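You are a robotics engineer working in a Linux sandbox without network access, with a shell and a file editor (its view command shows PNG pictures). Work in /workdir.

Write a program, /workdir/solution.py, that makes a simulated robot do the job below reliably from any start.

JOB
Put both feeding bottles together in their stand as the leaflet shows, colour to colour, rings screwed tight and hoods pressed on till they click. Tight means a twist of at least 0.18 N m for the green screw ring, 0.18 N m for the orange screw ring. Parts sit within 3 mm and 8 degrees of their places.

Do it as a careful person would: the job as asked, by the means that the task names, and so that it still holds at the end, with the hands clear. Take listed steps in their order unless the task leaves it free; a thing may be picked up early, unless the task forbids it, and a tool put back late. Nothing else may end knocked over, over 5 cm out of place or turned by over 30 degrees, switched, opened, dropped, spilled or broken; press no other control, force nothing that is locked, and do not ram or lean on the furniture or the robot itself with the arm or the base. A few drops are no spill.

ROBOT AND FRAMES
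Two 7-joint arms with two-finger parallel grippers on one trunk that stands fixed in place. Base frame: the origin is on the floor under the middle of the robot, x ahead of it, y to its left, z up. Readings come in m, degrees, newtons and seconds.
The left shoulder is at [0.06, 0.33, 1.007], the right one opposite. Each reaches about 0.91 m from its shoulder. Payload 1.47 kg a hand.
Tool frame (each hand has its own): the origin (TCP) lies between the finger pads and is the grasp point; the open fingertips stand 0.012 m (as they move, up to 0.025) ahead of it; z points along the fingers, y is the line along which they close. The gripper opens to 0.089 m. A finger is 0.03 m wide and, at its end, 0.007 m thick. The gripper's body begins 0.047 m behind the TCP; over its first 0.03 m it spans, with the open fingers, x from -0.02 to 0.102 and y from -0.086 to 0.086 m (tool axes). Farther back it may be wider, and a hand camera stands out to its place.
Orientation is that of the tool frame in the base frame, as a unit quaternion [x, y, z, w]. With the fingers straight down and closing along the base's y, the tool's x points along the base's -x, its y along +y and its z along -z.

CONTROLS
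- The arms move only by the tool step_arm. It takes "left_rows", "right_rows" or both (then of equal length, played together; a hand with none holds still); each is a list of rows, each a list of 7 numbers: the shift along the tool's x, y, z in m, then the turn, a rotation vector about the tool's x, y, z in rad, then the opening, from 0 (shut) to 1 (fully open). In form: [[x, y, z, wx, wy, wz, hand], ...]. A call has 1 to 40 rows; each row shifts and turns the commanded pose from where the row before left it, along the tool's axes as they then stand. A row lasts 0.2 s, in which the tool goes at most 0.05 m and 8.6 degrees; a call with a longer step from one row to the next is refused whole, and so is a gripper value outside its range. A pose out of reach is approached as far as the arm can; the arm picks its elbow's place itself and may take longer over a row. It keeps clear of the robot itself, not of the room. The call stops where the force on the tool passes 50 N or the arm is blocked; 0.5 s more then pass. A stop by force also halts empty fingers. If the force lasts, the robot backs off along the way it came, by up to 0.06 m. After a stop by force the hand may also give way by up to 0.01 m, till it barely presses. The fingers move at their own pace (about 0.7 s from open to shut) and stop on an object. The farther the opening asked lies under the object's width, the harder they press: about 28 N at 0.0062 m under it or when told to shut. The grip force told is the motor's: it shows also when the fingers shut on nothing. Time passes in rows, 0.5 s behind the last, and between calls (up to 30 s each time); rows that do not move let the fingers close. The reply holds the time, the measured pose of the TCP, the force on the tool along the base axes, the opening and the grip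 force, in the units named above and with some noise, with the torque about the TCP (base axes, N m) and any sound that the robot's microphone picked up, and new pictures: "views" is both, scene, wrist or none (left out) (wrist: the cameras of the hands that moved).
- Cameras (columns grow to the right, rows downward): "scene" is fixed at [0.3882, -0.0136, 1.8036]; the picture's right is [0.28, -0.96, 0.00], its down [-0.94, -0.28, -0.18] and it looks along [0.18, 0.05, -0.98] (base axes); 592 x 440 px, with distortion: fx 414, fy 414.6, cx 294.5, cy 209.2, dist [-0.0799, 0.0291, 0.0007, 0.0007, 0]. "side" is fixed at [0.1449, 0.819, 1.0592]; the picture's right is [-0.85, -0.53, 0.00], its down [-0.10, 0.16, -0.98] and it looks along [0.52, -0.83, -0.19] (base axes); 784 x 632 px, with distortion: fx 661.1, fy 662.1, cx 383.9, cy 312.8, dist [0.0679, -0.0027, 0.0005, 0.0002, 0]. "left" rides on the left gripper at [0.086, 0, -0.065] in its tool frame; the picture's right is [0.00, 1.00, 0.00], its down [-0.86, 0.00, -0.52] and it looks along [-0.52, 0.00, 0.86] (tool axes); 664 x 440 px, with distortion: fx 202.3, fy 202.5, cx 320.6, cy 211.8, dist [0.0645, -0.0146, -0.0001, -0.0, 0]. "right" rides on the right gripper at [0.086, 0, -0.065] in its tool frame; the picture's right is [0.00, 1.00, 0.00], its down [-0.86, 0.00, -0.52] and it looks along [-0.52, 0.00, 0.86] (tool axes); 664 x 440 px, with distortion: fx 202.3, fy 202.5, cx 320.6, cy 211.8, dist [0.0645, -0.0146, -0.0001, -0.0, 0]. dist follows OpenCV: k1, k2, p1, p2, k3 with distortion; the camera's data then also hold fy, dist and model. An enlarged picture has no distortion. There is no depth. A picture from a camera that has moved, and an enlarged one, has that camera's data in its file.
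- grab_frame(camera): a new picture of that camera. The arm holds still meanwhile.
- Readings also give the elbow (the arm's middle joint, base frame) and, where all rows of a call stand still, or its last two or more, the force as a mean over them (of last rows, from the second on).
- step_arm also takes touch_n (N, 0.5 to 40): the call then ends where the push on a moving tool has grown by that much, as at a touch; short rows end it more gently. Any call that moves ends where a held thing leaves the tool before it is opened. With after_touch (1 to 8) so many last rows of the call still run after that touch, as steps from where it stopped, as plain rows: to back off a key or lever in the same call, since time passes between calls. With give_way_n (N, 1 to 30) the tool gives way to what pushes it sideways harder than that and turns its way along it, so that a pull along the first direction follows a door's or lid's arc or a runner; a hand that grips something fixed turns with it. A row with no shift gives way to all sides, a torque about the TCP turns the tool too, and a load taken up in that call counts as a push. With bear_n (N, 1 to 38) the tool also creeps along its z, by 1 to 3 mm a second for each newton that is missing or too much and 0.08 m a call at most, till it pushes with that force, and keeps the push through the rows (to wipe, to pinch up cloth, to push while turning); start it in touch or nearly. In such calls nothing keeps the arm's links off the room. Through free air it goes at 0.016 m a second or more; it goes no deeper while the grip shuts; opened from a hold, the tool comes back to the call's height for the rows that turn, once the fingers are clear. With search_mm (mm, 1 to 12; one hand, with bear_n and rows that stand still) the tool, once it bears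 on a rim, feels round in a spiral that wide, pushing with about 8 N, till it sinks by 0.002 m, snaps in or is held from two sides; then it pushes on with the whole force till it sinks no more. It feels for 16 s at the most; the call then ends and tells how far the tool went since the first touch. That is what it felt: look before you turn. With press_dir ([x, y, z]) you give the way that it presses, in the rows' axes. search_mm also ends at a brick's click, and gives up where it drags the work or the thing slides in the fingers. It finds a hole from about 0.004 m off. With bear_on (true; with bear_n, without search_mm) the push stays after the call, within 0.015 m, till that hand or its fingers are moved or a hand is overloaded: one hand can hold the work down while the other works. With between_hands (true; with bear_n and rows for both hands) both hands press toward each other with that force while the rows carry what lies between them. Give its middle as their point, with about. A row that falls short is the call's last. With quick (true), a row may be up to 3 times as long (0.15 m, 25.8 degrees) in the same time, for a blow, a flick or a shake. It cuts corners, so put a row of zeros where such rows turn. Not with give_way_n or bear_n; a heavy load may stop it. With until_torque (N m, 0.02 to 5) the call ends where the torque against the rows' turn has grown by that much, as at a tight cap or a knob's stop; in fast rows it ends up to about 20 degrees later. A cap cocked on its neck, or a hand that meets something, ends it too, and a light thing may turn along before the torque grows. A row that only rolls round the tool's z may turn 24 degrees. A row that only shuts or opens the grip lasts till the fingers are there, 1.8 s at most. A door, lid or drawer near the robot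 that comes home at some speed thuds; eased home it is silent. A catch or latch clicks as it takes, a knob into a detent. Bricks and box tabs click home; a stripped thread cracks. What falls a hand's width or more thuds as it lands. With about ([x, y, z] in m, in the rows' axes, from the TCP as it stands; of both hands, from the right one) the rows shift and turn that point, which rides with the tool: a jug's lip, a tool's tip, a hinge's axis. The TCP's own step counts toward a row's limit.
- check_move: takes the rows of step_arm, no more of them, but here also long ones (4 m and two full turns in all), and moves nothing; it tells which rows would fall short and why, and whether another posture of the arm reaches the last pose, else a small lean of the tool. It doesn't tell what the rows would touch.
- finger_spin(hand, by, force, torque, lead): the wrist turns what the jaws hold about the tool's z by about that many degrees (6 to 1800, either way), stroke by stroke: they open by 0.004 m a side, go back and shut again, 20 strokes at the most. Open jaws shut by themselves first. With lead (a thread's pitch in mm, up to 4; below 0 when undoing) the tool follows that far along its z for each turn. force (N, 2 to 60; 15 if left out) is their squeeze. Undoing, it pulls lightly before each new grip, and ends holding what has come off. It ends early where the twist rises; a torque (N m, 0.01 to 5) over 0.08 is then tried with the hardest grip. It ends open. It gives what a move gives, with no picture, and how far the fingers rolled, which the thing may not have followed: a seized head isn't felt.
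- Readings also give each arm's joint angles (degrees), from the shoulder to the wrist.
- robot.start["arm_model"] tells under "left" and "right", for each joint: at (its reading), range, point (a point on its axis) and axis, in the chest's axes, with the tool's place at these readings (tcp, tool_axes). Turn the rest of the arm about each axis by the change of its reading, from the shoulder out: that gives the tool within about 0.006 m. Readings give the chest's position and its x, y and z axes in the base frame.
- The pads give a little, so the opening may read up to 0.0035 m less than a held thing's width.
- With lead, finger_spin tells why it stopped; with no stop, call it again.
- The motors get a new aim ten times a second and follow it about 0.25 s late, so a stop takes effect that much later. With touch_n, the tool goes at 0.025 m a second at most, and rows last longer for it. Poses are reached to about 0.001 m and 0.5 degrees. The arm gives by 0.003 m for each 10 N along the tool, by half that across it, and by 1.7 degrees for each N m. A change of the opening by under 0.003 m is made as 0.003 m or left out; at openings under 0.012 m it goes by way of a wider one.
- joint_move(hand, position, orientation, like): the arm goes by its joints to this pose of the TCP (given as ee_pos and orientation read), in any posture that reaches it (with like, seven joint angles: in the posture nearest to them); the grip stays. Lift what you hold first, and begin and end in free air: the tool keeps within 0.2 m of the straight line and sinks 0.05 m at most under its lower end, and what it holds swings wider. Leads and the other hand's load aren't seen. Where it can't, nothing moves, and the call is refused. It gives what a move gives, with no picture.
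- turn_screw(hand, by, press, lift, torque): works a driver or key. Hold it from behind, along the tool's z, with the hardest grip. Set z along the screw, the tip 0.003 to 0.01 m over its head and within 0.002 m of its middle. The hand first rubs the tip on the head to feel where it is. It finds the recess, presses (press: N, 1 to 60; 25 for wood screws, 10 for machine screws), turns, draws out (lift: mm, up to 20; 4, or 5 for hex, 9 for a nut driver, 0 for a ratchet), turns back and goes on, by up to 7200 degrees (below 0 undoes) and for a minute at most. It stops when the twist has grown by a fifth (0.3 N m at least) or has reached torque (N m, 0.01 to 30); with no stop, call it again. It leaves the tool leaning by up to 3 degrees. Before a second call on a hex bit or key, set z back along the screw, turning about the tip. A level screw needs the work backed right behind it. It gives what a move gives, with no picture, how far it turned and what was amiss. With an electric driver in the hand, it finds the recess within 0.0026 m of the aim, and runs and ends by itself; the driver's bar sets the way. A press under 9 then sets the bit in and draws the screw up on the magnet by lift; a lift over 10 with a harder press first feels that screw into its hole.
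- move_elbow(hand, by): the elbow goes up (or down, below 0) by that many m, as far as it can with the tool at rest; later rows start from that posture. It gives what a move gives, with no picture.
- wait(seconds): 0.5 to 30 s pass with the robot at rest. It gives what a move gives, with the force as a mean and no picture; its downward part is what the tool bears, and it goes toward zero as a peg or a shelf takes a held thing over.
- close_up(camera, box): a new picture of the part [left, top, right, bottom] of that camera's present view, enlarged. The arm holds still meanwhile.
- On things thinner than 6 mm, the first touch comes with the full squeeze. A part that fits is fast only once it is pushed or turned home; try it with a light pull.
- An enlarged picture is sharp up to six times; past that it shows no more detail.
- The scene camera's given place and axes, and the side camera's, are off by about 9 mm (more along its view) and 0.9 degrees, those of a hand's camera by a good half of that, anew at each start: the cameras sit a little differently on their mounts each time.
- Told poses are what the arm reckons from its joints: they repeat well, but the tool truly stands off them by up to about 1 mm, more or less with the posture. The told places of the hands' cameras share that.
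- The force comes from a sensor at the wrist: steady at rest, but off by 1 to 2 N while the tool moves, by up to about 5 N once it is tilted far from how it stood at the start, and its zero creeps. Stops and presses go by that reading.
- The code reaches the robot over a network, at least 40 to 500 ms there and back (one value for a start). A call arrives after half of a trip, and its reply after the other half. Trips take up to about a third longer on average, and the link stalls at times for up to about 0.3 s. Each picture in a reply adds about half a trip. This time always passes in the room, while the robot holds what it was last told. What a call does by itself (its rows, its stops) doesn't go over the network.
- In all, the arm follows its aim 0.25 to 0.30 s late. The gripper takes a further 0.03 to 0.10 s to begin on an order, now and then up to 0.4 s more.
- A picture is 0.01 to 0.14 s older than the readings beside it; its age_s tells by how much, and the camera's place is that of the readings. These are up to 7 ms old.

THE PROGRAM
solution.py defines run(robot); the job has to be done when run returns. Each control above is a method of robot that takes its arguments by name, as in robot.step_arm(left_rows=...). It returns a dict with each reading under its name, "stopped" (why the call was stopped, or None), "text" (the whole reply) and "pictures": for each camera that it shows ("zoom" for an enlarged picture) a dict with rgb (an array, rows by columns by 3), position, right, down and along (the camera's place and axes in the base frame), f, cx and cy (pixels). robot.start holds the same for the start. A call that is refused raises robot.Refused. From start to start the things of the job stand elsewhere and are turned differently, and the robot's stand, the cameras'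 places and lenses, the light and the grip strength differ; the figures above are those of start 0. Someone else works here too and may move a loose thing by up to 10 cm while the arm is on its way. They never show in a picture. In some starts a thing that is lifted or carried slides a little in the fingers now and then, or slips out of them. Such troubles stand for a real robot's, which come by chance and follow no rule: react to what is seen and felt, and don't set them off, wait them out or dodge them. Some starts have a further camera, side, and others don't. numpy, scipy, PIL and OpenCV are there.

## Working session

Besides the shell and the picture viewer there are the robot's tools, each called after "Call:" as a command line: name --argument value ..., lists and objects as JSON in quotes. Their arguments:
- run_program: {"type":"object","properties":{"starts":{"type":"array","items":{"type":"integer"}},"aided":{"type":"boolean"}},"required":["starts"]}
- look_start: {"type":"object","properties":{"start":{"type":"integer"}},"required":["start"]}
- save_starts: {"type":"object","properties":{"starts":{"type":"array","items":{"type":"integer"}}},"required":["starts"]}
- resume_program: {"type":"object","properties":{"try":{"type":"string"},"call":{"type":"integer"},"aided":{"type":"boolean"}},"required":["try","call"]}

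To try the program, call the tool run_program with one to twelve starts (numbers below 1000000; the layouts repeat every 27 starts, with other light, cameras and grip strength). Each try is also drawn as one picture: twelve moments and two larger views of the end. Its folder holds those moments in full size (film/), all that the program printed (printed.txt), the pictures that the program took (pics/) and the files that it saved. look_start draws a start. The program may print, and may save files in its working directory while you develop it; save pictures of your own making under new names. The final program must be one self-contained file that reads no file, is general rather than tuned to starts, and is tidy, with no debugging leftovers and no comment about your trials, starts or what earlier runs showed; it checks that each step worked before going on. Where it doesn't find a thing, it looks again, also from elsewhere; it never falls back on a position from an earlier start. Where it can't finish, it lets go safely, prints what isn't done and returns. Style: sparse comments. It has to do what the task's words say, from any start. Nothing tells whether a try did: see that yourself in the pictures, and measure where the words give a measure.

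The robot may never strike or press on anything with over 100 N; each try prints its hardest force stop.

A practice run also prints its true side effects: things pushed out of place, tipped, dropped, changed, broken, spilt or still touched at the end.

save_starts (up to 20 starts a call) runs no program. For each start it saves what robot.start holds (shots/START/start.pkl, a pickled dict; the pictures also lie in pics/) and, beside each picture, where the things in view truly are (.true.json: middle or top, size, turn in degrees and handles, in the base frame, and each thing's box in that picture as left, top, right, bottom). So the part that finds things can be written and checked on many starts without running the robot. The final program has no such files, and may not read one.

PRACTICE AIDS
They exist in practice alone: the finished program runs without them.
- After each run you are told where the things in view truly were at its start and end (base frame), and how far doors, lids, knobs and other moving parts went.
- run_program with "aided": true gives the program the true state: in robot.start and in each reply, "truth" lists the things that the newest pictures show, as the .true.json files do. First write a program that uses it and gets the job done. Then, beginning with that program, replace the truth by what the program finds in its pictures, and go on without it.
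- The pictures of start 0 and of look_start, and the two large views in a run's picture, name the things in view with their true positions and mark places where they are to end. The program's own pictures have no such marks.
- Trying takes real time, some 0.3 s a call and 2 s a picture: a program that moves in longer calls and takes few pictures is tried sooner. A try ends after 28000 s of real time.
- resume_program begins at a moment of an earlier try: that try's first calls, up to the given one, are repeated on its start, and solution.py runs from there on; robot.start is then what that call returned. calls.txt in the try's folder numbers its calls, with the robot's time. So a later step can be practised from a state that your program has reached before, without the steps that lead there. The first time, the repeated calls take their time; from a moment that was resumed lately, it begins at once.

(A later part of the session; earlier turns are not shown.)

```bash
cd /workdir && cat src/80_job.py dev/99_debug.py build.sh tmp/dev.py tmp/v.py
```

```text
# ---------------------------------------------------------------- the job

OUTLOOKS = (((0.69, 0.12, 1.07), 6), ((0.70, 0.38, 1.07), 6), ((0.47, 0.35, 1.05), 24), ((0.47, 0.09, 1.05), 24))
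TIGHT = 0.28


class Job:
    def __init__(self, robot):
        self.scene = Scene()
        self.rig = Rig(robot, self.scene)
        self.done = []

    def survey(self):
        """Look over the whole table for the things that have yet to be found, and map the rest."""
        rig, scene, views = self.rig, self.scene, []
        for hand in rig.hands:
            rig.park(rig.other(hand))
            if hand.camera is MOUNT:
                rig.calibrate(hand)
            for place, tilt in OUTLOOKS:
                rig.travel(hand, hand.posture(place + np.clip(rig.chance(3) / 100, (-0.04, -0.04, 0), (0.01, 0.04, 0.02)), tilt))
                views.append(rig.view(hand, [100, 0, 540, 292]))
        if scene.rack.pose is None:
            locate([scene.rack], views, scene.things(), slice(1))
        for ways in (slice(1), slice(1, None)):
            locate(scene.missing(), views, scene.things(), ways)
        if scene.missing():
            raise Trouble(f"the {scene.missing()[0]} is not to be seen")
        scene.set_plate()
        scene.set_clutter(clutter_heights(views, scene.things()))
        if scene.area is None:
            scene.area = ConvexHull([thing.middle[:2] for thing in scene.things()]).equations

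    def pinpoint(self, hand, part, margin):
        """Find a loose part again near its place."""
        view, others = self.rig.look(hand, [part], margin), self.scene.things(part)
        found, support = refine(part, [view], others)
        if support < 0.75:
            score, motion = settle([part], [view], others, margin / 2, abs(part.axis[2]) < 0.99)
            found, support = max(refine(part.at(motion @ part.pose), [view], others), (found, support), key=lambda f: f[1])
        if support < 0.45:
            part.pose = None
            locate([part], [view], others, slice(None))
            raise Trouble(f"the {part} is not where it was")
        moved = np.linalg.norm(found.middle - part.middle) > 7 * MM or angle(found.axis, part.axis) > 12
        part.pose = found.pose
        if moved:
            raise Trouble(f"the {part} has moved")

    def regard(self, view, stack):
        """Find the stack's axis again in a picture; tells whether that worked."""
        base = stack[min(1, len(stack) - 1)]
        others = self.scene.things(base)
        found, support = refine(base, [view], others, 2)
        if support > 0.5:
            for thing in stack:
                thing.pose = shifted(thing.pose, found.foot - base.foot) if thing is not base else thing.pose
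            base.pose = found.pose
        return support > 0.5

    def feel(self, hand, view):
        """Find how the part sits in the fingers."""
        part, axes = hand.held, hand.pose[:3, :3] @ turn(X, -90)
        others, spread = self.scene.things(part), (3, 3, 0.5, 0.3, 0.3, 8)
        found, support = fit_thing(part, [view], others, (0.5, 0.5, 0.3, 0.3, 0.3, 1), axes=axes, spans=(1, 0.6))
        if support < 0.75:
            pivot, motion = hand.pose[:3, 3] + 0.015 * hand.pose[:3, 2], np.eye(4)
            for turns, span in ((range(-32, 33, 8), 0.016), ((-4, 0, 4), 0.004)):
                motion = search([part.at(motion @ part.pose)], [view], others, pivot, turns, span, axes)[1] @ motion
            slid = max((fit_thing(trial, [view], others, spread, axes=axes) for trial in (part, part.at(motion @ part.pose))),
                       key=lambda fitted: fitted[1])
            if slid[1] > support + 0.12:
                found, support = slid
        if support < 0.4:
            raise Trouble(f"the {part} is not seen in the fingers")
        part.pose, hand.grip = found.pose, inverse(hand.pose) @ found.pose

    def vantage(self, hand, joints, stack):
        """Go to the posture, or to one near it from which the hand's camera sees the stack better."""
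        rig, base, tool = self.rig, stack[min(1, len(stack) - 1)], hand.arm.forward(joints)
        across = unit(tool[:3, 1] * (1, 1, 0))
        tools = shifted(tool, np.array([0 * UP, 0.09 * across, -0.09 * across, 0.09 * across + 0.05 * UP,
                                        -0.09 * across + 0.05 * UP, 0.06 * UP]))
        postures, reached = hand.arm.solve(tools, joints, 10, posture=False)
        seen = np.zeros(len(tools))
        for k in np.flatnonzero(reached & (rig.clearance(hand, postures) > 0.01)):
            load = [hand.held.at(tools[k] @ hand.grip)] if hand.held else []
            others = self.scene.things(base, hand.held) + load
            seen[k] = len(visible_outline(base, rig.sight(hand, tools[k]), others)[0]) * (1.7 if k == 0 else 1)
        rig.travel(hand, postures[seen.argmax()])
        view = rig.look(hand, stack[-2:] + [base] + [hand.held] * bool(hand.held))
        if hand.held:
            self.feel(hand, view)
        if not self.regard(view, stack):
            raise Trouble(f"the {base} is not where it was")
        return view

    def grip(self, hand, grasp, thing):
        self.rig.jaws(hand, grasp.order)
        if not -0.007 < hand.opening - grasp.width < 0.003 or hand.opening < grasp.order + MM:
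            raise Trouble(f"the fingers did not close on the {thing}")

    def let_go(self, hand, rise):
        hand.held = None
        self.rig.jaws(hand, min(hand.opening + PLAY + 2 * MM, FULL_OPENING))
        self.rig.slide(hand, shifted(hand.pose, rise * UP), 0.015)

    def pick(self, plan, part):
        rig, hand = self.rig, plan.hand
        rig.park(rig.other(hand))
        rig.jaws(hand, plan.grasp.width + PLAY)
        rig.travel(hand, plan.joints)
        self.pinpoint(hand, part, 0.05)
        tool = part.pose @ plan.grip
        top = apply(part.pose, part.shape.cloud)[:, 2].max() - TABLE
        rig.slide(hand, shifted(tool, UP * (top + 0.012 - headroom(carried(tool, hand.spheres())))), 0.005, touch_n=5)
        self.pinpoint(hand, part, 0.012)
        tool = part.pose @ plan.grip
        rig.slide(hand, shifted(tool, UP * (hand.aim - tool)[2, 3]))
        rig.slide(hand, tool, 0.003, touch_n=4)
        self.grip(hand, plan.grasp, part)
        hand.held, hand.grasp, hand.grip = part, plan.grasp, inverse(hand.pose) @ part.pose
        hand.grip[1, 3] = inverse(plan.grip)[1, 3]
        rig.slide(hand, shifted(tool, 0.03 * UP), 0.005, touch_n=6)
        rig.slide(hand, shifted(tool, 0.07 * UP), 0.015)
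        self.feel(hand, rig.look(hand, [part]))

    def put_down(self, hand, stack):
        rig, part = self.rig, hand.held
        plan = plan_put(rig, hand, stack)
        rig.travel(hand, plan.joints)
        self.feel(hand, rig.look(hand, [part]))
        tool = plan.grip @ inverse(hand.grip)
        rig.slide(hand, shifted(tool, 0.1 * UP))
        rig.lower(hand, shifted(tool, -MM * UP), 0.006)
        if (hand.pose - tool)[2, 3] > 0.005:
            raise Trouble(f"something is in the way of the {part}")
        self.let_go(hand, RISE)

    def relocate(self, part, stack):
        """Move a part that cannot be taken straight to its seat to a better place."""
        grasps = [GRASPS[part.kind]] + [BY_STEM] * (part.kind == "vent tube")
        plan = best(plan_pick(self.rig, hand, part, grasp) for hand in self.rig.hands for grasp in grasps)
        if np.isinf(plan.cost):
            raise Trouble(f"no hand can take the {part}")
        self.pick(plan, part)
        self.put_down(plan.hand, stack)

    def seat(self, hand, stack):
        rig, part = self.rig, hand.held
        rise = drop_height(part, stack)
        grips = ROLLS @ inverse(hand.grip)
        plan = cheapest(rig, hand, hand.grasp, ROLLS, *rate(
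            rig, hand, seat_pose(part, stack) @ grips, hand.grasp.width, rise, [part, *stack]))
        if np.isinf(plan.cost):
            self.put_down(hand, stack)
            raise Trouble(f"the {part} had to be put down")

        def tool(height):
            return shifted(seat_pose(part, stack) @ plan.grip @ inverse(hand.grip), height * UP)

        self.vantage(hand, plan.joints, stack)
        rig.slide(hand, shifted(tool(rise), UP * max(0, (hand.aim - tool(rise))[2, 3])))
        rig.slide(hand, tool(rise))
        view = rig.look(hand, [part, *stack[-2:]])
        self.feel(hand, view)
        self.regard(view, stack)
        rig.slide(hand, tool(rise - 0.004))
        if not rig.lower(hand, tool(-0.007), 0.022) or part.foot[2] - TABLE - SEATS[part.kind] > 3.5 * MM:
            rig.slide(hand, shifted(hand.pose, rise * UP), 0.005)
            raise Trouble(f"the {part} did not go down onto its seat")
        self.let_go(hand, rise + 0.02)
        part.pose = seat_pose(part, stack)
        self.scene.loose.remove(part)
        stack.append(part)

    def add(self, kind, colour):
        """Bring a part of this kind onto the stack of this colour."""
        rig, stack = self.rig, self.scene.stacks[colour]
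        hand = next((hand for hand in rig.hands if hand.held), None)
        if not hand:
            parts = [part for part in self.scene.loose if (part.kind, part.colour) == (kind, PAINTS.get(kind, colour))]
            plan, part = min(((plan_transfer(rig, part, stack), part) for part in parts), key=lambda pair: pair[0].cost)
            if plan.cost > 45:
                self.relocate(part, stack)
                plan = plan_transfer(rig, part, stack)
            if np.isinf(plan.cost):
                raise Trouble(f"no hand can bring the {part} to the stand")
            hand = plan.hand
            self.pick(plan, part)
        self.seat(hand, stack)

    def reach(self, plan, thing, stack, rise):
        """Look at the stack and come down to the planned pose on one of its things."""
        rig, hand = self.rig, plan.hand
        rig.jaws(hand, plan.grasp.width + PLAY)
        self.vantage(hand, plan.joints, stack)
        tool = pose(thing.foot) @ plan.grip
        rig.slide(hand, shifted(tool, UP * (hand.aim - tool)[2, 3]))
        rig.slide(hand, shifted(tool, rise * UP), 0.005, touch_n=5)

    def tighten(self, colour):
        rig, stack = self.rig, self.scene.stacks[colour]
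        bottle, ring = stack[1], stack[-1]
        hold, screw, stroke = plan_hold(rig, stack)
        holder, hand = hold.hand, screw.hand
        rig.park(hand)
        self.reach(hold, bottle, stack, 0)
        self.grip(holder, HOLDING, bottle)
        self.reach(screw, ring, stack, 0)

        def tool(degrees):
            return pose(ring.foot - UP * PITCH * degrees / 360, turn(UP, -degrees)) @ screw.grip

        def twist():
            return (hand.torque + np.cross(hand.pose[:3, 3] - ring.foot, hand.force))[2]

        snug = False
        for _ in range(1100 // stroke):
            self.grip(hand, SCREWING, ring)
            slack, turned = twist(), 0
            while turned < stroke - 2 and twist() - slack < TIGHT:
                way = [turned + 2] if snug else np.append(np.arange(turned + 5, stroke, 5), stroke)
                stopped = rig.play(hand, [tool(degrees) for degrees in way], until_torque=5 if snug else 0.1)
                turned = np.degrees(Rotation.from_matrix(tool(0)[:3, :3].T @ hand.pose[:3, :3]).magnitude()) if stopped else way[-1]
                snug = twist() - slack > 0.1
            tight = twist() - slack >= TIGHT
            lowest = TABLE + SEATS[ring.kind] - THREAD
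            sunk = min(PITCH * turned / 360, ring.foot[2] - lowest)
            rig.jaws(hand, SCREWING.width + PLAY)
            if tight:
                break
            rig.play(hand, [shifted(tool(degrees), -sunk * UP) for degrees in np.linspace(turned, 0, 2 + int(turned / 7.5))[1:]])
            ring.pose = shifted(ring.pose, -sunk * UP)
        else:
            raise Trouble(f"the {ring} does not get tight")
        ring.pose[2, 3] = lowest
        rig.slide(hand, shifted(hand.pose, RISE * UP), 0.015)
        rig.park(hand)
        self.let_go(holder, RISE + 0.02)

    def press(self, colour):
        rig, stack = self.rig, self.scene.stacks[colour]
        hood = stack[-1]
        plan = best(cheapest(rig, hand, PRESSING, PRESSING.grips, *rate(
            rig, hand, hood.pose @ PRESSING.grips, PRESSING.width, 0.04, stack)) for hand in rig.hands)
        if np.isinf(plan.cost):
            raise Trouble(f"no hand can press the {hood}")
        hand = plan.hand
        rig.park(rig.other(hand))
        self.reach(plan, hood, stack, 0.015)
        rig.jaws(hand, PRESSING.order)
        free = hand.force[2]
        rig.sounds.clear()
        rig.lower(hand, shifted(hand.aim, -0.02 * UP), 0.02)
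        for _ in range(20):
            if any("snap" in sound for sound in rig.sounds) or hand.force[2] - free > 42:
                break
            rig.play(hand, line(hand.aim, shifted(hand.aim, -1.2 * MM * UP), MM))
        rig.slide(hand, shifted(hand.pose, 0.04 * UP), 0.005)
        if not any("snap" in sound for sound in rig.sounds):
            raise Trouble(f"the {hood} did not click")

    def recover(self):
        """After a setback: let go of all but a loose part that is still held, and get clear."""
        rig = self.rig
        for hand in sorted(rig.hands, key=lambda hand: -hand.pose[2, 3]):
            if hand.held and not -0.007 < hand.opening - hand.grasp.width < 0.003:
                hand.held.pose = hand.held = None
            if not hand.held and hand.order < hand.opening - 2 * MM:
                rig.jaws(hand, min(hand.opening + PLAY, FULL_OPENING))
            rise = 0.2 - headroom(carried(hand.pose, hand.spheres()))
            if rise > 0:
                rig.play(hand, line(hand.aim, shifted(hand.pose, rise * UP), 0.01))
                hand.aim = hand.pose

    def persist(self, step, *arguments):
        for self.rig.setbacks in range(6):
            try:
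                if self.rig.setbacks:
                    self.recover()
                if self.scene.missing():
                    self.survey()
                return step(*arguments)
            except Trouble as trouble:
                reason = trouble
        raise reason

    def steps(self):
        for kind in SEATS:
            for colour in COLOURS:
                yield f"{kind} on the {colour} side", self.add, kind, colour
                if kind == "hood":
                    yield f"{colour} hood pressed on", self.press, colour
            if kind == "screw ring":
                for colour in COLOURS:
                    yield f"{colour} ring screwed tight", self.tighten, colour


def run(robot):
    job = Job(robot)
    steps = list(job.steps())
    try:
        while steps:
            job.persist(*steps[0][1:])
            steps.pop(0)
    except Trouble as trouble:
        print(f"Gave up: {trouble}. Not done: {'; '.join(step[0] for step in steps)}.")
        job.recover()
    for hand in job.rig.hands:
        job.rig.park(hand)


# ================= development hooks =================
import pickle, time, traceback
np.set_printoptions(precision=1, suppress=True, linewidth=220)
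DBG = dict(n=0, truth={}, views=[], depth=0, t0=time.time(), last=None)
def _log(*a): print(f"{DBG['n']:3d}", ' ' * DBG['depth'] + ' '.join(str(x) for x in a))
def _true(thing):
    name = {'bottle': thing.colour + ' feeding bottle', 'teat': 'teat', 'vent tube': 'vent tube', 'socket': 'bottle stand', 'rack': 'drip rack', 'plate': 'bottle stand'}.get(thing.kind, str(thing))
    C = [t for t in DBG['last'] or [] if t['name'] == name]
    if not C or thing.pose is None: return ''
    def mid(t):
        c = np.array(t['centre'])
        return c + turn(UP, t['yaw'])[:, 0] * (-.045 if thing.colour == 'green' else .045) if thing.kind == 'socket' else c
    t = min(C, key=lambda t: np.linalg.norm(mid(t) - thing.middle))
    return f"err {(thing.middle - mid(t)) / MM} tilt {angle(thing.axis, UP):.1f}/{t['tilt']}"
_call = Rig.call
def call(self, control, **a):
    DBG['n'] += 1
    try: r = _call(self, control, **a)
    except Trouble as e:
        _log('REFUSED', control, str(e)[:300])
        if 'like' in a:
            h = self.hands[HANDS.index(a['hand'])]; P = h.arm.forward(np.linspace(h.joints, np.radians(a['like']), 21))[:, :3, 3]
            _log('   from', np.degrees(h.joints).round(), 'to', np.round(a['like']), 'dev %.0f sink %.0f' % (np.linalg.norm(P - np.linspace(P[0], P[-1], 21), axis=1).max() / MM, (min(P[0, 2], P[-1, 2]) - P[:, 2].min()) / MM))
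        raise
    if r.get('truth'): DBG['last'] = r['truth']
    name = a.get('hand') or next((k[:-5] for k in a if k.endswith('_rows')), None)
    if name:
        h = self.hands[HANDS.index(name)]
        extra = [l[:110] for l in r['text'].split('\n') if l and not l.startswith(('left_', 'right_', 'chest', 'clock', 'left joints', 'right joints', 'stopped:'))]
        _log('.', control[:5], name[0], len(a.get(name + '_rows', [])) or '', np.round(h.pose[:3, 3] / MM, 1), 'F', h.force, 'Tz %.2f op %.1f' % (h.torque[2], h.opening / MM), r[name + '_grasp_force'],
             'dq %.0f' % np.abs(np.degrees(h.joints) - a['like']).max() if 'like' in a else '', extra or '')
    return r
Rig.call = call
_play = Rig.play
def play(self, hand, path, **o):
    r = _play(self, hand, path, **o)
    if not r and len(path) > 2: _log('  miss', (hand.pose - path[-1])[:3, 3] / MM, '%.2f' % np.degrees(Rotation.from_matrix(hand.pose[:3, :3].T @ path[-1][:3, :3]).magnitude()))
    return r
Rig.play = play
_view, _picture = Rig.view, Rig.picture
def picture(self, hand, box):
    DBG['pic'] = _picture(self, hand, box); return DBG['pic']
def view(self, hand, box):
    v = _view(self, hand, box); p = DBG['pic']
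    DBG['views'].append(dict(n=DBG['n'], hand=hand.name, pic={k: p[k] for k in p if k != 'rgb'}, jpg=cv2.imencode('.png', p['rgb'])[1], tool=hand.pose, camera=hand.camera, wood=hand.wood, robot=v.robot, opening=hand.opening,
                             things=[(t.kind, t.colour, t.pose.copy(), t is hand.held) for t in self.scene.things()], truth=DBG['last']))
    return v
Rig.view, Rig.picture = view, picture
_fit_thing = fit_thing
def fit_thing(thing, views, others, spread, **o):
    f, s = _fit_thing(thing, views, others, spread, **o)
    if len(views) == 1 and DBG.get('in') != 'survey': _log('fit', thing, 'sup %.2f' % s, 'n', len(visible_outline(f, views[0], others)[0]), 'mv', (f.middle - thing.middle) / MM, '%.1f' % angle(f.axis, thing.axis), _true(f))
    return f, s
def _wrap(cls, name):
    f = getattr(cls, name)
    def g(self, *a, **k):
        def d(x):
            if isinstance(x, Plan): return '%s tilt %.0f cost %.0f w%.0f q%s' % (x.hand.name, angle(x.grip[:3, 2], -UP) * np.sign(x.grip[2, 0] + 1e-9), x.cost, x.grasp.width / MM, np.degrees(x.joints).round().astype(int).tolist())
            return x.name if isinstance(x, Hand) else str(x) if isinstance(x, (Thing, str)) else ''
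        _log('>', name, *map(d, a)); DBG['depth'] += 1; old = DBG.get('in'); DBG['in'] = name
        try:
            r = f(self, *a, **k)
            if name == 'survey':
                for t in self.scene.things(): _log(t, np.round(t.middle / MM), _true(t))
            return r
        except Trouble as e:
            if not getattr(e, 'told', 0): _log('!! TROUBLE', str(e)[:200]); e.told = 1; DBG.setdefault('troubles', []).append(f"{DBG['n']}:{str(e)[:70]}")
            raise
        finally: DBG['depth'] -= 1; DBG['in'] = old
    setattr(cls, name, g)
for _n in [n for n in 'survey pick put_down relocate seat add reach tighten press recover inspect flip clear_way'.split() if hasattr(Job, n)]: _wrap(Job, _n)
_run = run
def run(robot):
    try: _run(robot)
    except Exception: print(traceback.format_exc()[-1500:])
    pickle.dump(DBG['views'], open('views.pkl', 'wb'))
    print(' ' * 1500, '\nEND calls', DBG['n'], 'real %.0f cpu %.0f' % (time.time() - DBG['t0'], time.process_time()), DBG.get('troubles'))
#!/bin/bash
# build.sh [dev]
cd /workdir; cat src/*.py > solution.py; [ "$1" = dev ] && cat dev/99_debug.py >> solution.py; python -c "import ast;ast.parse(open('solution.py').read())"; wc -l solution.py
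import glob,pickle,time,sys,os
os.environ.setdefault('OMP_NUM_THREADS','1'); os.environ.setdefault('OPENBLAS_NUM_THREADS','1')
exec(compile(''.join(open(f).read() for f in sorted(glob.glob('/workdir/src/*.py'))),'/workdir/tmp/all.py','exec'))
open('/workdir/tmp/all.py','w').write(''.join(open(f).read() for f in sorted(glob.glob('/workdir/src/*.py'))))
cv2.setNumThreads(1)
np.set_printoptions(precision=2,suppress=True,linewidth=200)
def truth_things(tr):
    out=[]
    for t in tr:
        n=t['name']; c=np.array(t['centre']); f=np.r_[c[:2],t['foot_top_z'][0]]; col=n.split()[0]
        if 'feeding' in n: out.append(Thing('bottle',col,pose(f)))
        elif 'screw ring' in n: out.append(Thing('screw ring',col,pose(f)))
        elif 'hood' in n: out.append(Thing('hood',col,pose(f)))
        elif n=='teat': out.append(Thing('teat','tan',pose(f)))
        elif n=='vent tube': out.append(Thing('vent tube','blue',pose(c-UP*.0375)))
        elif n=='drip rack': out.append(Thing('rack','white',pose(f,turn(UP,t['yaw']))))
        elif n=='bottle stand':
            R=turn(UP,t['yaw']); out+=[Thing('socket','green',pose(f-.045*R[:,0])),Thing('socket','orange',pose(f+.045*R[:,0])),Thing('plate','white',pose(f,R))]
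    return out
def alltruth(log,st):
    seen={}
    for tr in [st['truth']]+[e['truth'] for e in log]:
        for t in tr or []: seen[(t['name'],tuple(np.round(t['centre'],2)))]=t
    return list(seen.values())
def load_survey(s):
    log,st=pickle.load(open(f'/workdir/runs/019_start{s}/survey.pkl','rb')); views=[]; cal={}
    for h in HANDS:
        E=[e for e in log if e['tag']=='fingers' and e['hand']==h]
        M,sup=calibrate([e['pic'] for e in E],[e['opening'] for e in E])
        im=E[0]['pic']['rgb'][:300].astype('f4'); wood=np.median(chroma(im)[im.max(-1)>70],0); cal[h]=(M,sup,wood)
        for e in log:
            if e['tag']=='survey' and e['hand']==h:
                c=e['pic']; T=pose(c['position'],Rotation.from_matrix(np.column_stack([c['right'],c['down'],c['along']])).as_matrix())@inverse(MOUNT)
                S=hand_spheres(e['opening'])[:-4]; views.append(View(c,T@M,wood,np.c_[apply(T,S[:,:3]),S[:,3]])); views[-1].hand=h
    return views,truth_things(alltruth(log,st)),cal,st
def draw(view,things,im=None,col=(0,0,255),k=1):
    im=cv2.resize(view.image[...,::-1].astype('u1'),None,fx=k,fy=k) if im is None else im
    for t in things:
        if isinstance(t.shape,Blocks):
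            for m,h in zip(t.shape.middles,t.shape.halves):
                C=view.project(apply(t.pose,m+h*lattice((-1,1),(-1,1),(-1,1),0)[:,:3]))*k
                if np.abs(C).max()<5000:
                    for a in range(8):
                        for b in (1,2,4):
                            if a&b: cv2.line(im,tuple(C[a].astype(int).tolist()),tuple(C[a^b].astype(int).tolist()),(255,0,0),1)
            continue
        p,_,sd,_=t.outline(view); p=p[view.shows(p+.3*MM*unit(sd),things)]
        for u in np.rint((view.project(p)+.5)*k-.5).astype(int): im[max(0,u[1]):u[1]+k,max(0,u[0]):u[0]+k]=col
    return im
def load_views(run):
    run=glob.glob(f'/workdir/runs/{run}*')[0]; out={}
    for e in pickle.load(open(run+'/views.pkl','rb')):
        e['make']=(lambda e=e: View(dict(e['pic'],rgb=cv2.imdecode(e['jpg'],1)),e['tool']@e['camera'],e['wood'],e['robot']))
        e['T']=[Thing(*t[:3]) for t in e['things']]; e['held']=next((T for T,t in zip(e['T'],e['things']) if t[3]),None); out[e['n']]=e
    return out
def montage(ims,cols=3,w=640):
    ims=[cv2.resize(i,(w,int(w*440/664)),interpolation=cv2.INTER_AREA) for i in ims]
    while len(ims)%cols: ims.append(ims[0]*0)
    cv2.imwrite('/workdir/tmp/a.png',np.vstack([np.hstack(ims[i:i+cols]) for i in range(0,len(ims),cols)]))
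# v.py RUN n1 n2 ... : pictures with the believed outlines (before the fit)
exec(open('/workdir/tmp/dev.py').read())
E=load_views(sys.argv[1]); ims=[]
for n in map(int,sys.argv[2:]):
    e=E[min(E,key=lambda k:abs(k-n))]; v=e['make'](); im=cv2.imdecode(e['jpg'],1)[...,::-1].copy()
    T=[t for t in e['T'] if v.frames(t.middle[None])[0] or np.linalg.norm(t.middle-e['tool'][:3,3])<.2]
    im=draw(v,T,im); cv2.putText(im,str(e['n']),(5,20),0,.7,(0,255,255),2); ims.append(im)
montage(ims,3 if len(ims)!=4 else 2)
```

```bash
cd /workdir && grep -v "miss\|^ *[0-9]* *\. joint" runs/021_start54/printed.txt | cut -c1-200 | head -120
```

```text
  0 > survey
  7  . step_ l 2 [ 680.1  140.  1079.7] F [ 0.   0.  -0.1] Tz -0.01 op 26.9 0.1  
  9  . step_ l 2 [ 680.1  140.  1079.7] F [0.  0.  0.1] Tz -0.01 op 88.3 0.1  
 30  . step_ r 2 [ 679.7 -140.1 1079.7] F [-0.7  0.6 -1.2] Tz -0.06 op 26.9 0.1  
 32  . step_ r 2 [ 679.7 -140.  1079.6] F [-0.5  0.7 -1.2] Tz -0.07 op 88.8 0.0  
 47  white rack [737. 269. 774.] 
 47  white plate [698.  45. 744.] err [  1.1   1.5 -13. ] tilt 0.0/0
 47  green bottle [ 725. -129.  799.] err [0.4 1.2 0. ] tilt 0.0/0
 47  orange bottle [ 692. -251.  799.] err [0.4 0.8 0. ] tilt 0.0/0
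 47  blue vent tube [818. 336. 753.] err [ 0.5 -0.9 -0.5] tilt 74.6/74
 47  blue vent tube [561. 277. 754.] err [ 1.1  0.1 -0.2] tilt 75.4/74
 47  tan teat [573.  72. 761.] err [0.4 0.7 0. ] tilt 0.0/0
 47  tan teat [ 551. -139.  761.] err [0.1 0.5 0. ] tilt 0.0/0
 47  green screw ring [594. 142. 750.] err [ 0.7 -0.4  0.5] tilt 0.0/0
 47  orange screw ring [590. -36. 751.] err [0.7 0.9 0.5] tilt 0.0/0
 47  green hood [ 537. -239.  765.] err [0.5 0.4 0. ] tilt 0.0/0
 47  orange hood [642. 241. 765.] err [ 1.3 -0.5  0. ] tilt 0.0/0
 47  green socket [698.  91. 757.] err [0.9 2.7 0. ] tilt 0.0/0
 47  orange socket [698.  -2. 757.] err [1.4 0.4 0. ] tilt 0.0/0
 47 > add bottle green
 47  > pick right tilt 15 cost 6 w54 q[17, 35, 0, 76, -1, 54, 2] green bottle
 48   . step_ r 2 [ 470.1  -89.8 1050.1] F [-0.5  0.5 -0.6] Tz -0.05 op 63.7 0.1  
 51   fit green bottle sup 0.66 n 246 mv [-0.3 -1.2  0. ] 0.0 err [0.1 0.  0. ] tilt 0.0/0
 51   fit green bottle sup 0.66 n 246 mv [-0.8 -0.2  0. ] 0.0 err [0.1 0.  0. ] tilt 0.0/0
 52   . step_ r 12 [ 725.  -130.1  892.3] F [ 0.   0.6 -0.2] Tz -0.03 op 63.7 0.1  
 53   fit green bottle sup 0.71 n 242 mv [0.4 0.3 0. ] 0.0 err [0.5 0.3 0. ] tilt 0.0/0
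 53   fit green bottle sup 0.71 n 242 mv [0.2 0.5 0. ] 0.0 err [0.5 0.3 0. ] tilt 0.0/0
 54   . step_ r 1 [ 725.1 -130.1  892.5] F [-0.4  0.7 -0.4] Tz -0.02 op 63.7 0.1  
 55   . step_ r 24 [ 724.8 -130.   820. ] F [-0.4  0.5 -0.3] Tz -0.01 op 63.7 0.0  
 56   . step_ r 2 [ 725.1 -130.   820.7] F [-0.3  0.6 -0.1] Tz -0.04 op 52.8 26.8  
 57   . step_ r 7 [ 724.6 -130.2  851.3] F [-0.6  0.7 -1.1] Tz -0.03 op 52.8 27.5  
 58   . step_ r 3 [ 724.9 -130.   890.6] F [-0.6  0.6 -1.2] Tz -0.03 op 52.8 26.9  
 59   fit green bottle sup 0.77 n 200 mv [-0.5 -0.1  0.2] 0.3 err [ 0.6  0.  -0.3] tilt 0.2/0
 59  > seat right 
 62   fit green bottle sup 0.70 n 201 mv [-0. -0.  0.] 0.1 err [-0.2 -0.4 -0.2] tilt 0.1/0
 62   fit green bottle sup 0.81 n 200 mv [0.3 0.2 1.3] 0.1 err [ 0.1 -0.1  1.1] tilt 0.2/0
 62   fit green bottle sup 0.36 n 190 mv [ 1.3  0.3 -1.2] 1.2 err [ 2.5  0.8 -8. ] tilt 18.8/0
 62   fit green socket sup 0.85 n 172 mv [-1.3 -1.4  0. ] 0.0 err [-0.4  1.2  0. ] tilt 0.0/0
 63   . step_ r 3 [696.2  89.1 916.2] F [-0.6  0.8 -0.7] Tz -0.05 op 52.8 27.2  
 64   . step_ r 2 [696.8  88.7 866.3] F [-0.3  0.9 -1.1] Tz -0.05 op 52.8 27.4  
 65   fit green bottle sup 0.75 n 202 mv [0.1 0.1 0. ] 0.1 err [ 0.2  0.2 -0.6] tilt 0.0/0
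 65   fit green bottle sup 0.85 n 201 mv [0.4 0.2 1.1] 0.0 err [0.5 0.4 0.6] tilt 0.1/0
 65   fit green bottle sup 0.29 n 186 mv [1.2 0.6 2.7] 0.4 err [ 1.5  0.8 -9.3] tilt 19.6/0
 65   fit green socket sup 0.67 n 100 mv [-0.2 -0.1  0. ] 0.0 err [-0.5  1.2  0. ] tilt 0.0/0
 66   . step_ r 1 [696.7  88.9 861.9] F [-0.3  0.4 -0.6] Tz -0.02 op 52.8 27.1  
 67   . step_ r 28 [696.3  89.1 830.6] F [-0.2  0.9  0.7] Tz -0.04 op 52.8 26.9  ['stopped in row 26 (right hand): the force on the tool changed by as much as was asked; the commanded pose now ']
 68   . step_ r 2 [696.3  89.1 830.5] F [ 0.   1.1 -0.2] Tz -0.04 op 64.8 0.1  
 69   . step_ r 4 [696.5  89.3 886.3] F [-0.6  0.9 -0.6] Tz -0.04 op 64.8 0.2  
 69 > add bottle orange
 69  > pick right tilt 15 cost 5 w54 q[8, 22, 0, 95, -3, 48, 9] orange bottle
 70   . step_ r 2 [696.5  89.4 886.3] F [-0.7  0.7 -0.4] Tz -0.04 op 64.8 0.0  
 74   fit orange bottle sup 0.67 n 246 mv [-0.3 -0.4  0. ] 0.0 err [0.1 0.3 0. ] tilt 0.0/0
 74   fit orange bottle sup 0.67 n 246 mv [ 0.2 -0.4  0. ] 0.0 err [0.  0.3 0. ] tilt 0.0/0
 75   . step_ r 12 [ 692.  -251.4  892.6] F [-0.2  0.7 -0.6] Tz -0.03 op 64.8 0.1  
 76   fit orange bottle sup 0.76 n 243 mv [ 0.2 -0.   0. ] 0.0 err [0.2 0.3 0. ] tilt 0.0/0
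 77   . step_ r 1 [ 692.1 -251.4  892.8] F [-0.2  0.8 -0.7] Tz -0.02 op 64.8 0.1  
 78   . step_ r 24 [ 691.2 -251.1  820.1] F [-0.3  0.8 -0.5] Tz -0.03 op 64.8 0.0  
 79   . step_ r 2 [ 691.2 -251.1  821. ] F [-0.7  0.2  1.9] Tz -0.02 op 54.1 27.2  
 80   . step_ r 7 [ 692.  -251.5  851.2] F [-0.5  0.4 -1.3] Tz -0.03 op 54.1 27.7  
 81   . step_ r 3 [ 691.4 -251.3  890.8] F [-0.1  0.  -1. ] Tz -0.01 op 54.1 27.7  
 82   fit orange bottle sup 0.76 n 215 mv [-0.4 -0.2  0.3] 0.2 err [ 0.7 -0.2  0.1] tilt 0.3/0
 82  > seat right 
 85   fit orange bottle sup 0.79 n 215 mv [ 0.1 -0.   0.1] 0.0 err [ 0.9  0.1 -0.2] tilt 0.1/0
 85   fit orange socket sup 0.88 n 171 mv [-1.  -0.9  0. ] 0.0 err [ 0.5 -0.6  0. ] tilt 0.0/0
 86   . step_ r 3 [696.3  -2.8 866.2] F [-0.5  0.9 -0.5] Tz -0.04 op 54.1 27.4  
 87   . step_ r 1 [696.5  -3.  866. ] F [-0.8  0.6 -0.9] Tz -0.04 op 54.1 27.6  
 88   fit orange bottle sup 0.82 n 215 mv [0. 0. 0.] 0.0 err [ 0.8 -0.5  0.3] tilt 0.1/0
 88   fit orange socket sup 0.80 n 98 mv [-0.3 -0.7  0. ] 0.0 err [ 0.2 -1.3  0. ] tilt 0.0/0
 89   . step_ r 1 [696.5  -4.  862.7] F [-0.6  0.5 -0.4] Tz -0.04 op 54.1 27.8  
 90   . step_ r 28 [697.   -3.1 831.3] F [-0.4  0.6  0.4] Tz -0.02 op 54.1 27.3  ['stopped in row 25 (right hand): the force on the tool changed by as much as was asked; the commanded pose now ']
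 91   . step_ r 2 [697.   -3.1 831.2] F [-0.4  0.7 -0.3] Tz -0.02 op 65.9 0.1  
 92   . step_ r 4 [697.   -3.2 886.9] F [-0.6  0.9 -0.8] Tz -0.05 op 65.9 0.1  
 92 > add vent tube green
 92  > pick right tilt 45 cost 14 w20 q[61, 52, -1, 58, -32, 54, -82] blue vent tube
 93   . step_ r 2 [697.2  -3.3 887.2] F [-0.4  0.6  0.1] Tz -0.04 op 41.6 28.1  
 95   REFUSED joint_move joint_move was refused: it found no way there; nothing moved
 95      from [26. 41.  1. 70.  0. 54. -3.] to [ 61.  52.  -1.  58. -32.  54. -82.] dev 21 sink 0
 99   fit blue vent tube sup 0.75 n 102 mv [ 0.1 -0.   0.2] 2.0 err [ 1.2  0.1 -0. ] tilt 77.5/74
 99   fit blue vent tube sup 0.75 n 102 mv [ 0.1 -0.   0.2] 2.0 err [ 1.2  0.1 -0. ] tilt 77.5/74
100   . step_ r 17 [510.9 288.5 823.8] F [-0.8  0.6 -0.9] Tz -0.05 op 41.6 27.6  
101   fit blue vent tube sup 0.91 n 78 mv [-1.  -0.8  0.2] 4.7 err [ 0.2 -0.7  0.2] tilt 73.9/74
102   . step_ r 1 [511.6 289.4 824. ] F [-0.7 -0.1 -1. ] Tz 0.00 op 41.6 27.9  
103   . step_ r 16 [511.1 290.4 782. ] F [-0.7  0.6  0.1] Tz -0.03 op 41.6 27.4  ['stopped in row 16 (right hand): the force on the tool changed by as much as was asked; the commanded pose now ']
103   !! TROUBLE stopped in row 16 (right hand): the force on the tool changed by as much as was asked; the commanded pose now lies on the row's line, as far along as the tool got
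103 > recover
104  . step_ r 2 [511.2 290.3 782. ] F [-0.5  0.5 -0.6] Tz -0.04 op 51.5 0.0  
105  . step_ r 20 [510.3 289.4 971.3] F [-0.7  0.5 -0.5] Tz -0.05 op 51.5 0.1  
105 > add vent tube green
105  > pick left tilt 60 cost 10 w20 q[-2, -3, 0, 134, 27, 43, 148] blue vent tube
109   . step_ l 2 [ 360.   449.2 1079.9] F [-0.2  0.6 -0.1] Tz -0.02 op 30.4 0.1  
112   fit blue vent tube sup 0.00 n 112 mv [0. 0. 0.] 0.0 err [ -9.8 -28.7   0.2] tilt 73.9/74
112   fit blue vent tube sup 0.28 n 120 mv [0.5 0.3 0.5] 4.3 err [-24.   -5.8   0.7] tilt 71.2/74
112   fit blue vent tube sup 0.72 n 114 mv [-1.2 -0.9  0.1] 4.2 err [-1.9  0.3 -0.1] tilt 71.5/74
112   !! TROUBLE the blue vent tube is not where it was
112 > recover
113  . step_ l 7 [516.8 293.4 970.7] F [ 0.   0.4 -0.3] Tz -0.04 op 30.4 0.1  
113 > add vent tube green
113  > pick left tilt 75 cost 3 w20 q[2, 8, -1, 117, -2, 59, 138] blue vent tube
114   . step_ l 2 [516.8 293.4 970.7] F [-0.2  0.4 -0.4] Tz -0.02 op 30.4 0.0  
117   fit blue vent tube sup 0.91 n 112 mv [-0.2  0.6 -0.1] 1.4 err [-2.1  0.9 -0.2] tilt 71.5/74
118   . step_ l 19 [540.1 335.2 819.8] F [0.1 0.5 0. ] Tz -0.01 op 30.4 0.0  
119   fit blue vent tube sup 0.89 n 91 mv [ 0.9 -0.7 -0.4] 2.2 err [-1.2  0.2 -0.6] tilt 73.7/74
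120   . step_ l 1 [540.6 334.7 820.3] F [-0.1  0.5 -0.4] Tz -0.02 op 30.4 0.2  
121   . step_ l 14 [539.8 335.9 778.8] F [-0.1  0.6 -0.3] Tz -0.01 op 30.4 0.0  
122   . step_ l 2 [539.8 335.9 778.9] F [0.  0.7 0. ] Tz 0.00 op 20.3 28.1  
123   . step_ l 7 [540.  335.8 809.1] F [-0.3  0.4 -0.5] Tz -0.02 op 20.3 27.8  
124   . step_ l 3 [539.8 336.2 849.2] F [-0.1  0.5 -0.3] Tz -0.02 op 20.3 28.3  
125   fit blue vent tube sup 0.93 n 26 mv [ 0.1 -0.2 -0. ] 0.5 err [-1.9  0.5 -0.4] tilt 74.2/74
125  > seat left 
126   REFUSED joint_move joint_move was refused: it found no way there; nothing moved
126      from [  2.  12.  -2. 122.   1.  48. 134.] to [  -5.   41.    7.   78.   73.   81. -117.] dev 48 sink 0
131   fit blue vent tube sup 0.81 n 28 mv [-0.  -0.4  0.4] 0.0 err [-0.5 -0.3  1.3] tilt 0.2/2
131   fit green bottle sup 0.49 n 140 mv [3.3 0.2 0. ] 0.0 err [-4.2 -9.6  0. ] tilt 0.0/0
131   !! TROUBLE the green bottle is not where it was
131 > recover
132  . step_ l 7 [ 696.4  102.3 1027.2] F [-0.2  0.5 -0.5] Tz -0.04 op 20.3 27.4  
132 > add vent tube green
132  > seat left 
135   fit blue vent tube sup 0.77 n 26 mv [-0.  -0.1  0.2] 0.3 err [ 0.  -0.3  2.5] tilt 0.3/2
135   fit green bottle sup 0.47 n 122 mv [1.1 1.9 0. ] 0.0 err [-6.4 -7.9  0. ] tilt 0.0/0
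```

```bash
cd /workdir && ls runs/021_start54 runs/021_start54/film; cat runs/021_start55/printed.txt | cut -c1-250 | head -30
```

```text
runs/021_start54:
calls.txt
film
film.png
pics
printed.txt
solution.py
views.pkl

runs/021_start54/film:
00_0s.png
01_19s.png
02_36s.png
03_55s.png
04_72s.png
05_108s.png
06_132s.png
07_156s.png
08_186s.png
09_222s.png
10_264s.png
11_308s.png
  0 > survey
  0  !! TROUBLE the right hand has no clear way
  0 > recover
  0 > survey
  0  !! TROUBLE the right hand has no clear way
  0 > recover
  0 > survey
  0  !! TROUBLE the right hand has no clear way
  0 > recover
  0 > survey
  0  !! TROUBLE the right hand has no clear way
  0 > recover
  0 > survey
  0  !! TROUBLE the right hand has no clear way
  0 > recover
  0 > survey
  0  !! TROUBLE the right hand has no clear way
Gave up: the right hand has no clear way. Not done: bottle on the green side; bottle on the orange side; vent tube on the green side; vent tube on the orange side; teat on the green side; teat on the orange side; screw ring on the green side; screw r
  0 > recover
Traceback (most recent call last):
  File "solution.py", line 1530, in run
    try: _run(robot)
         ~~~~^^^^^^^
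  File "solution.py", line 1454, in run
    job.rig.park(hand)
    ~~~~~~~~~~~~^^^^^^
  File "solution.py", line 926, in park
    self.travel(hand, hand.parking)
    ~~~~~~~~~~~^^^^^^^^^^^^^^^^^^^^
  File "solution.py", line 904, in travel
```

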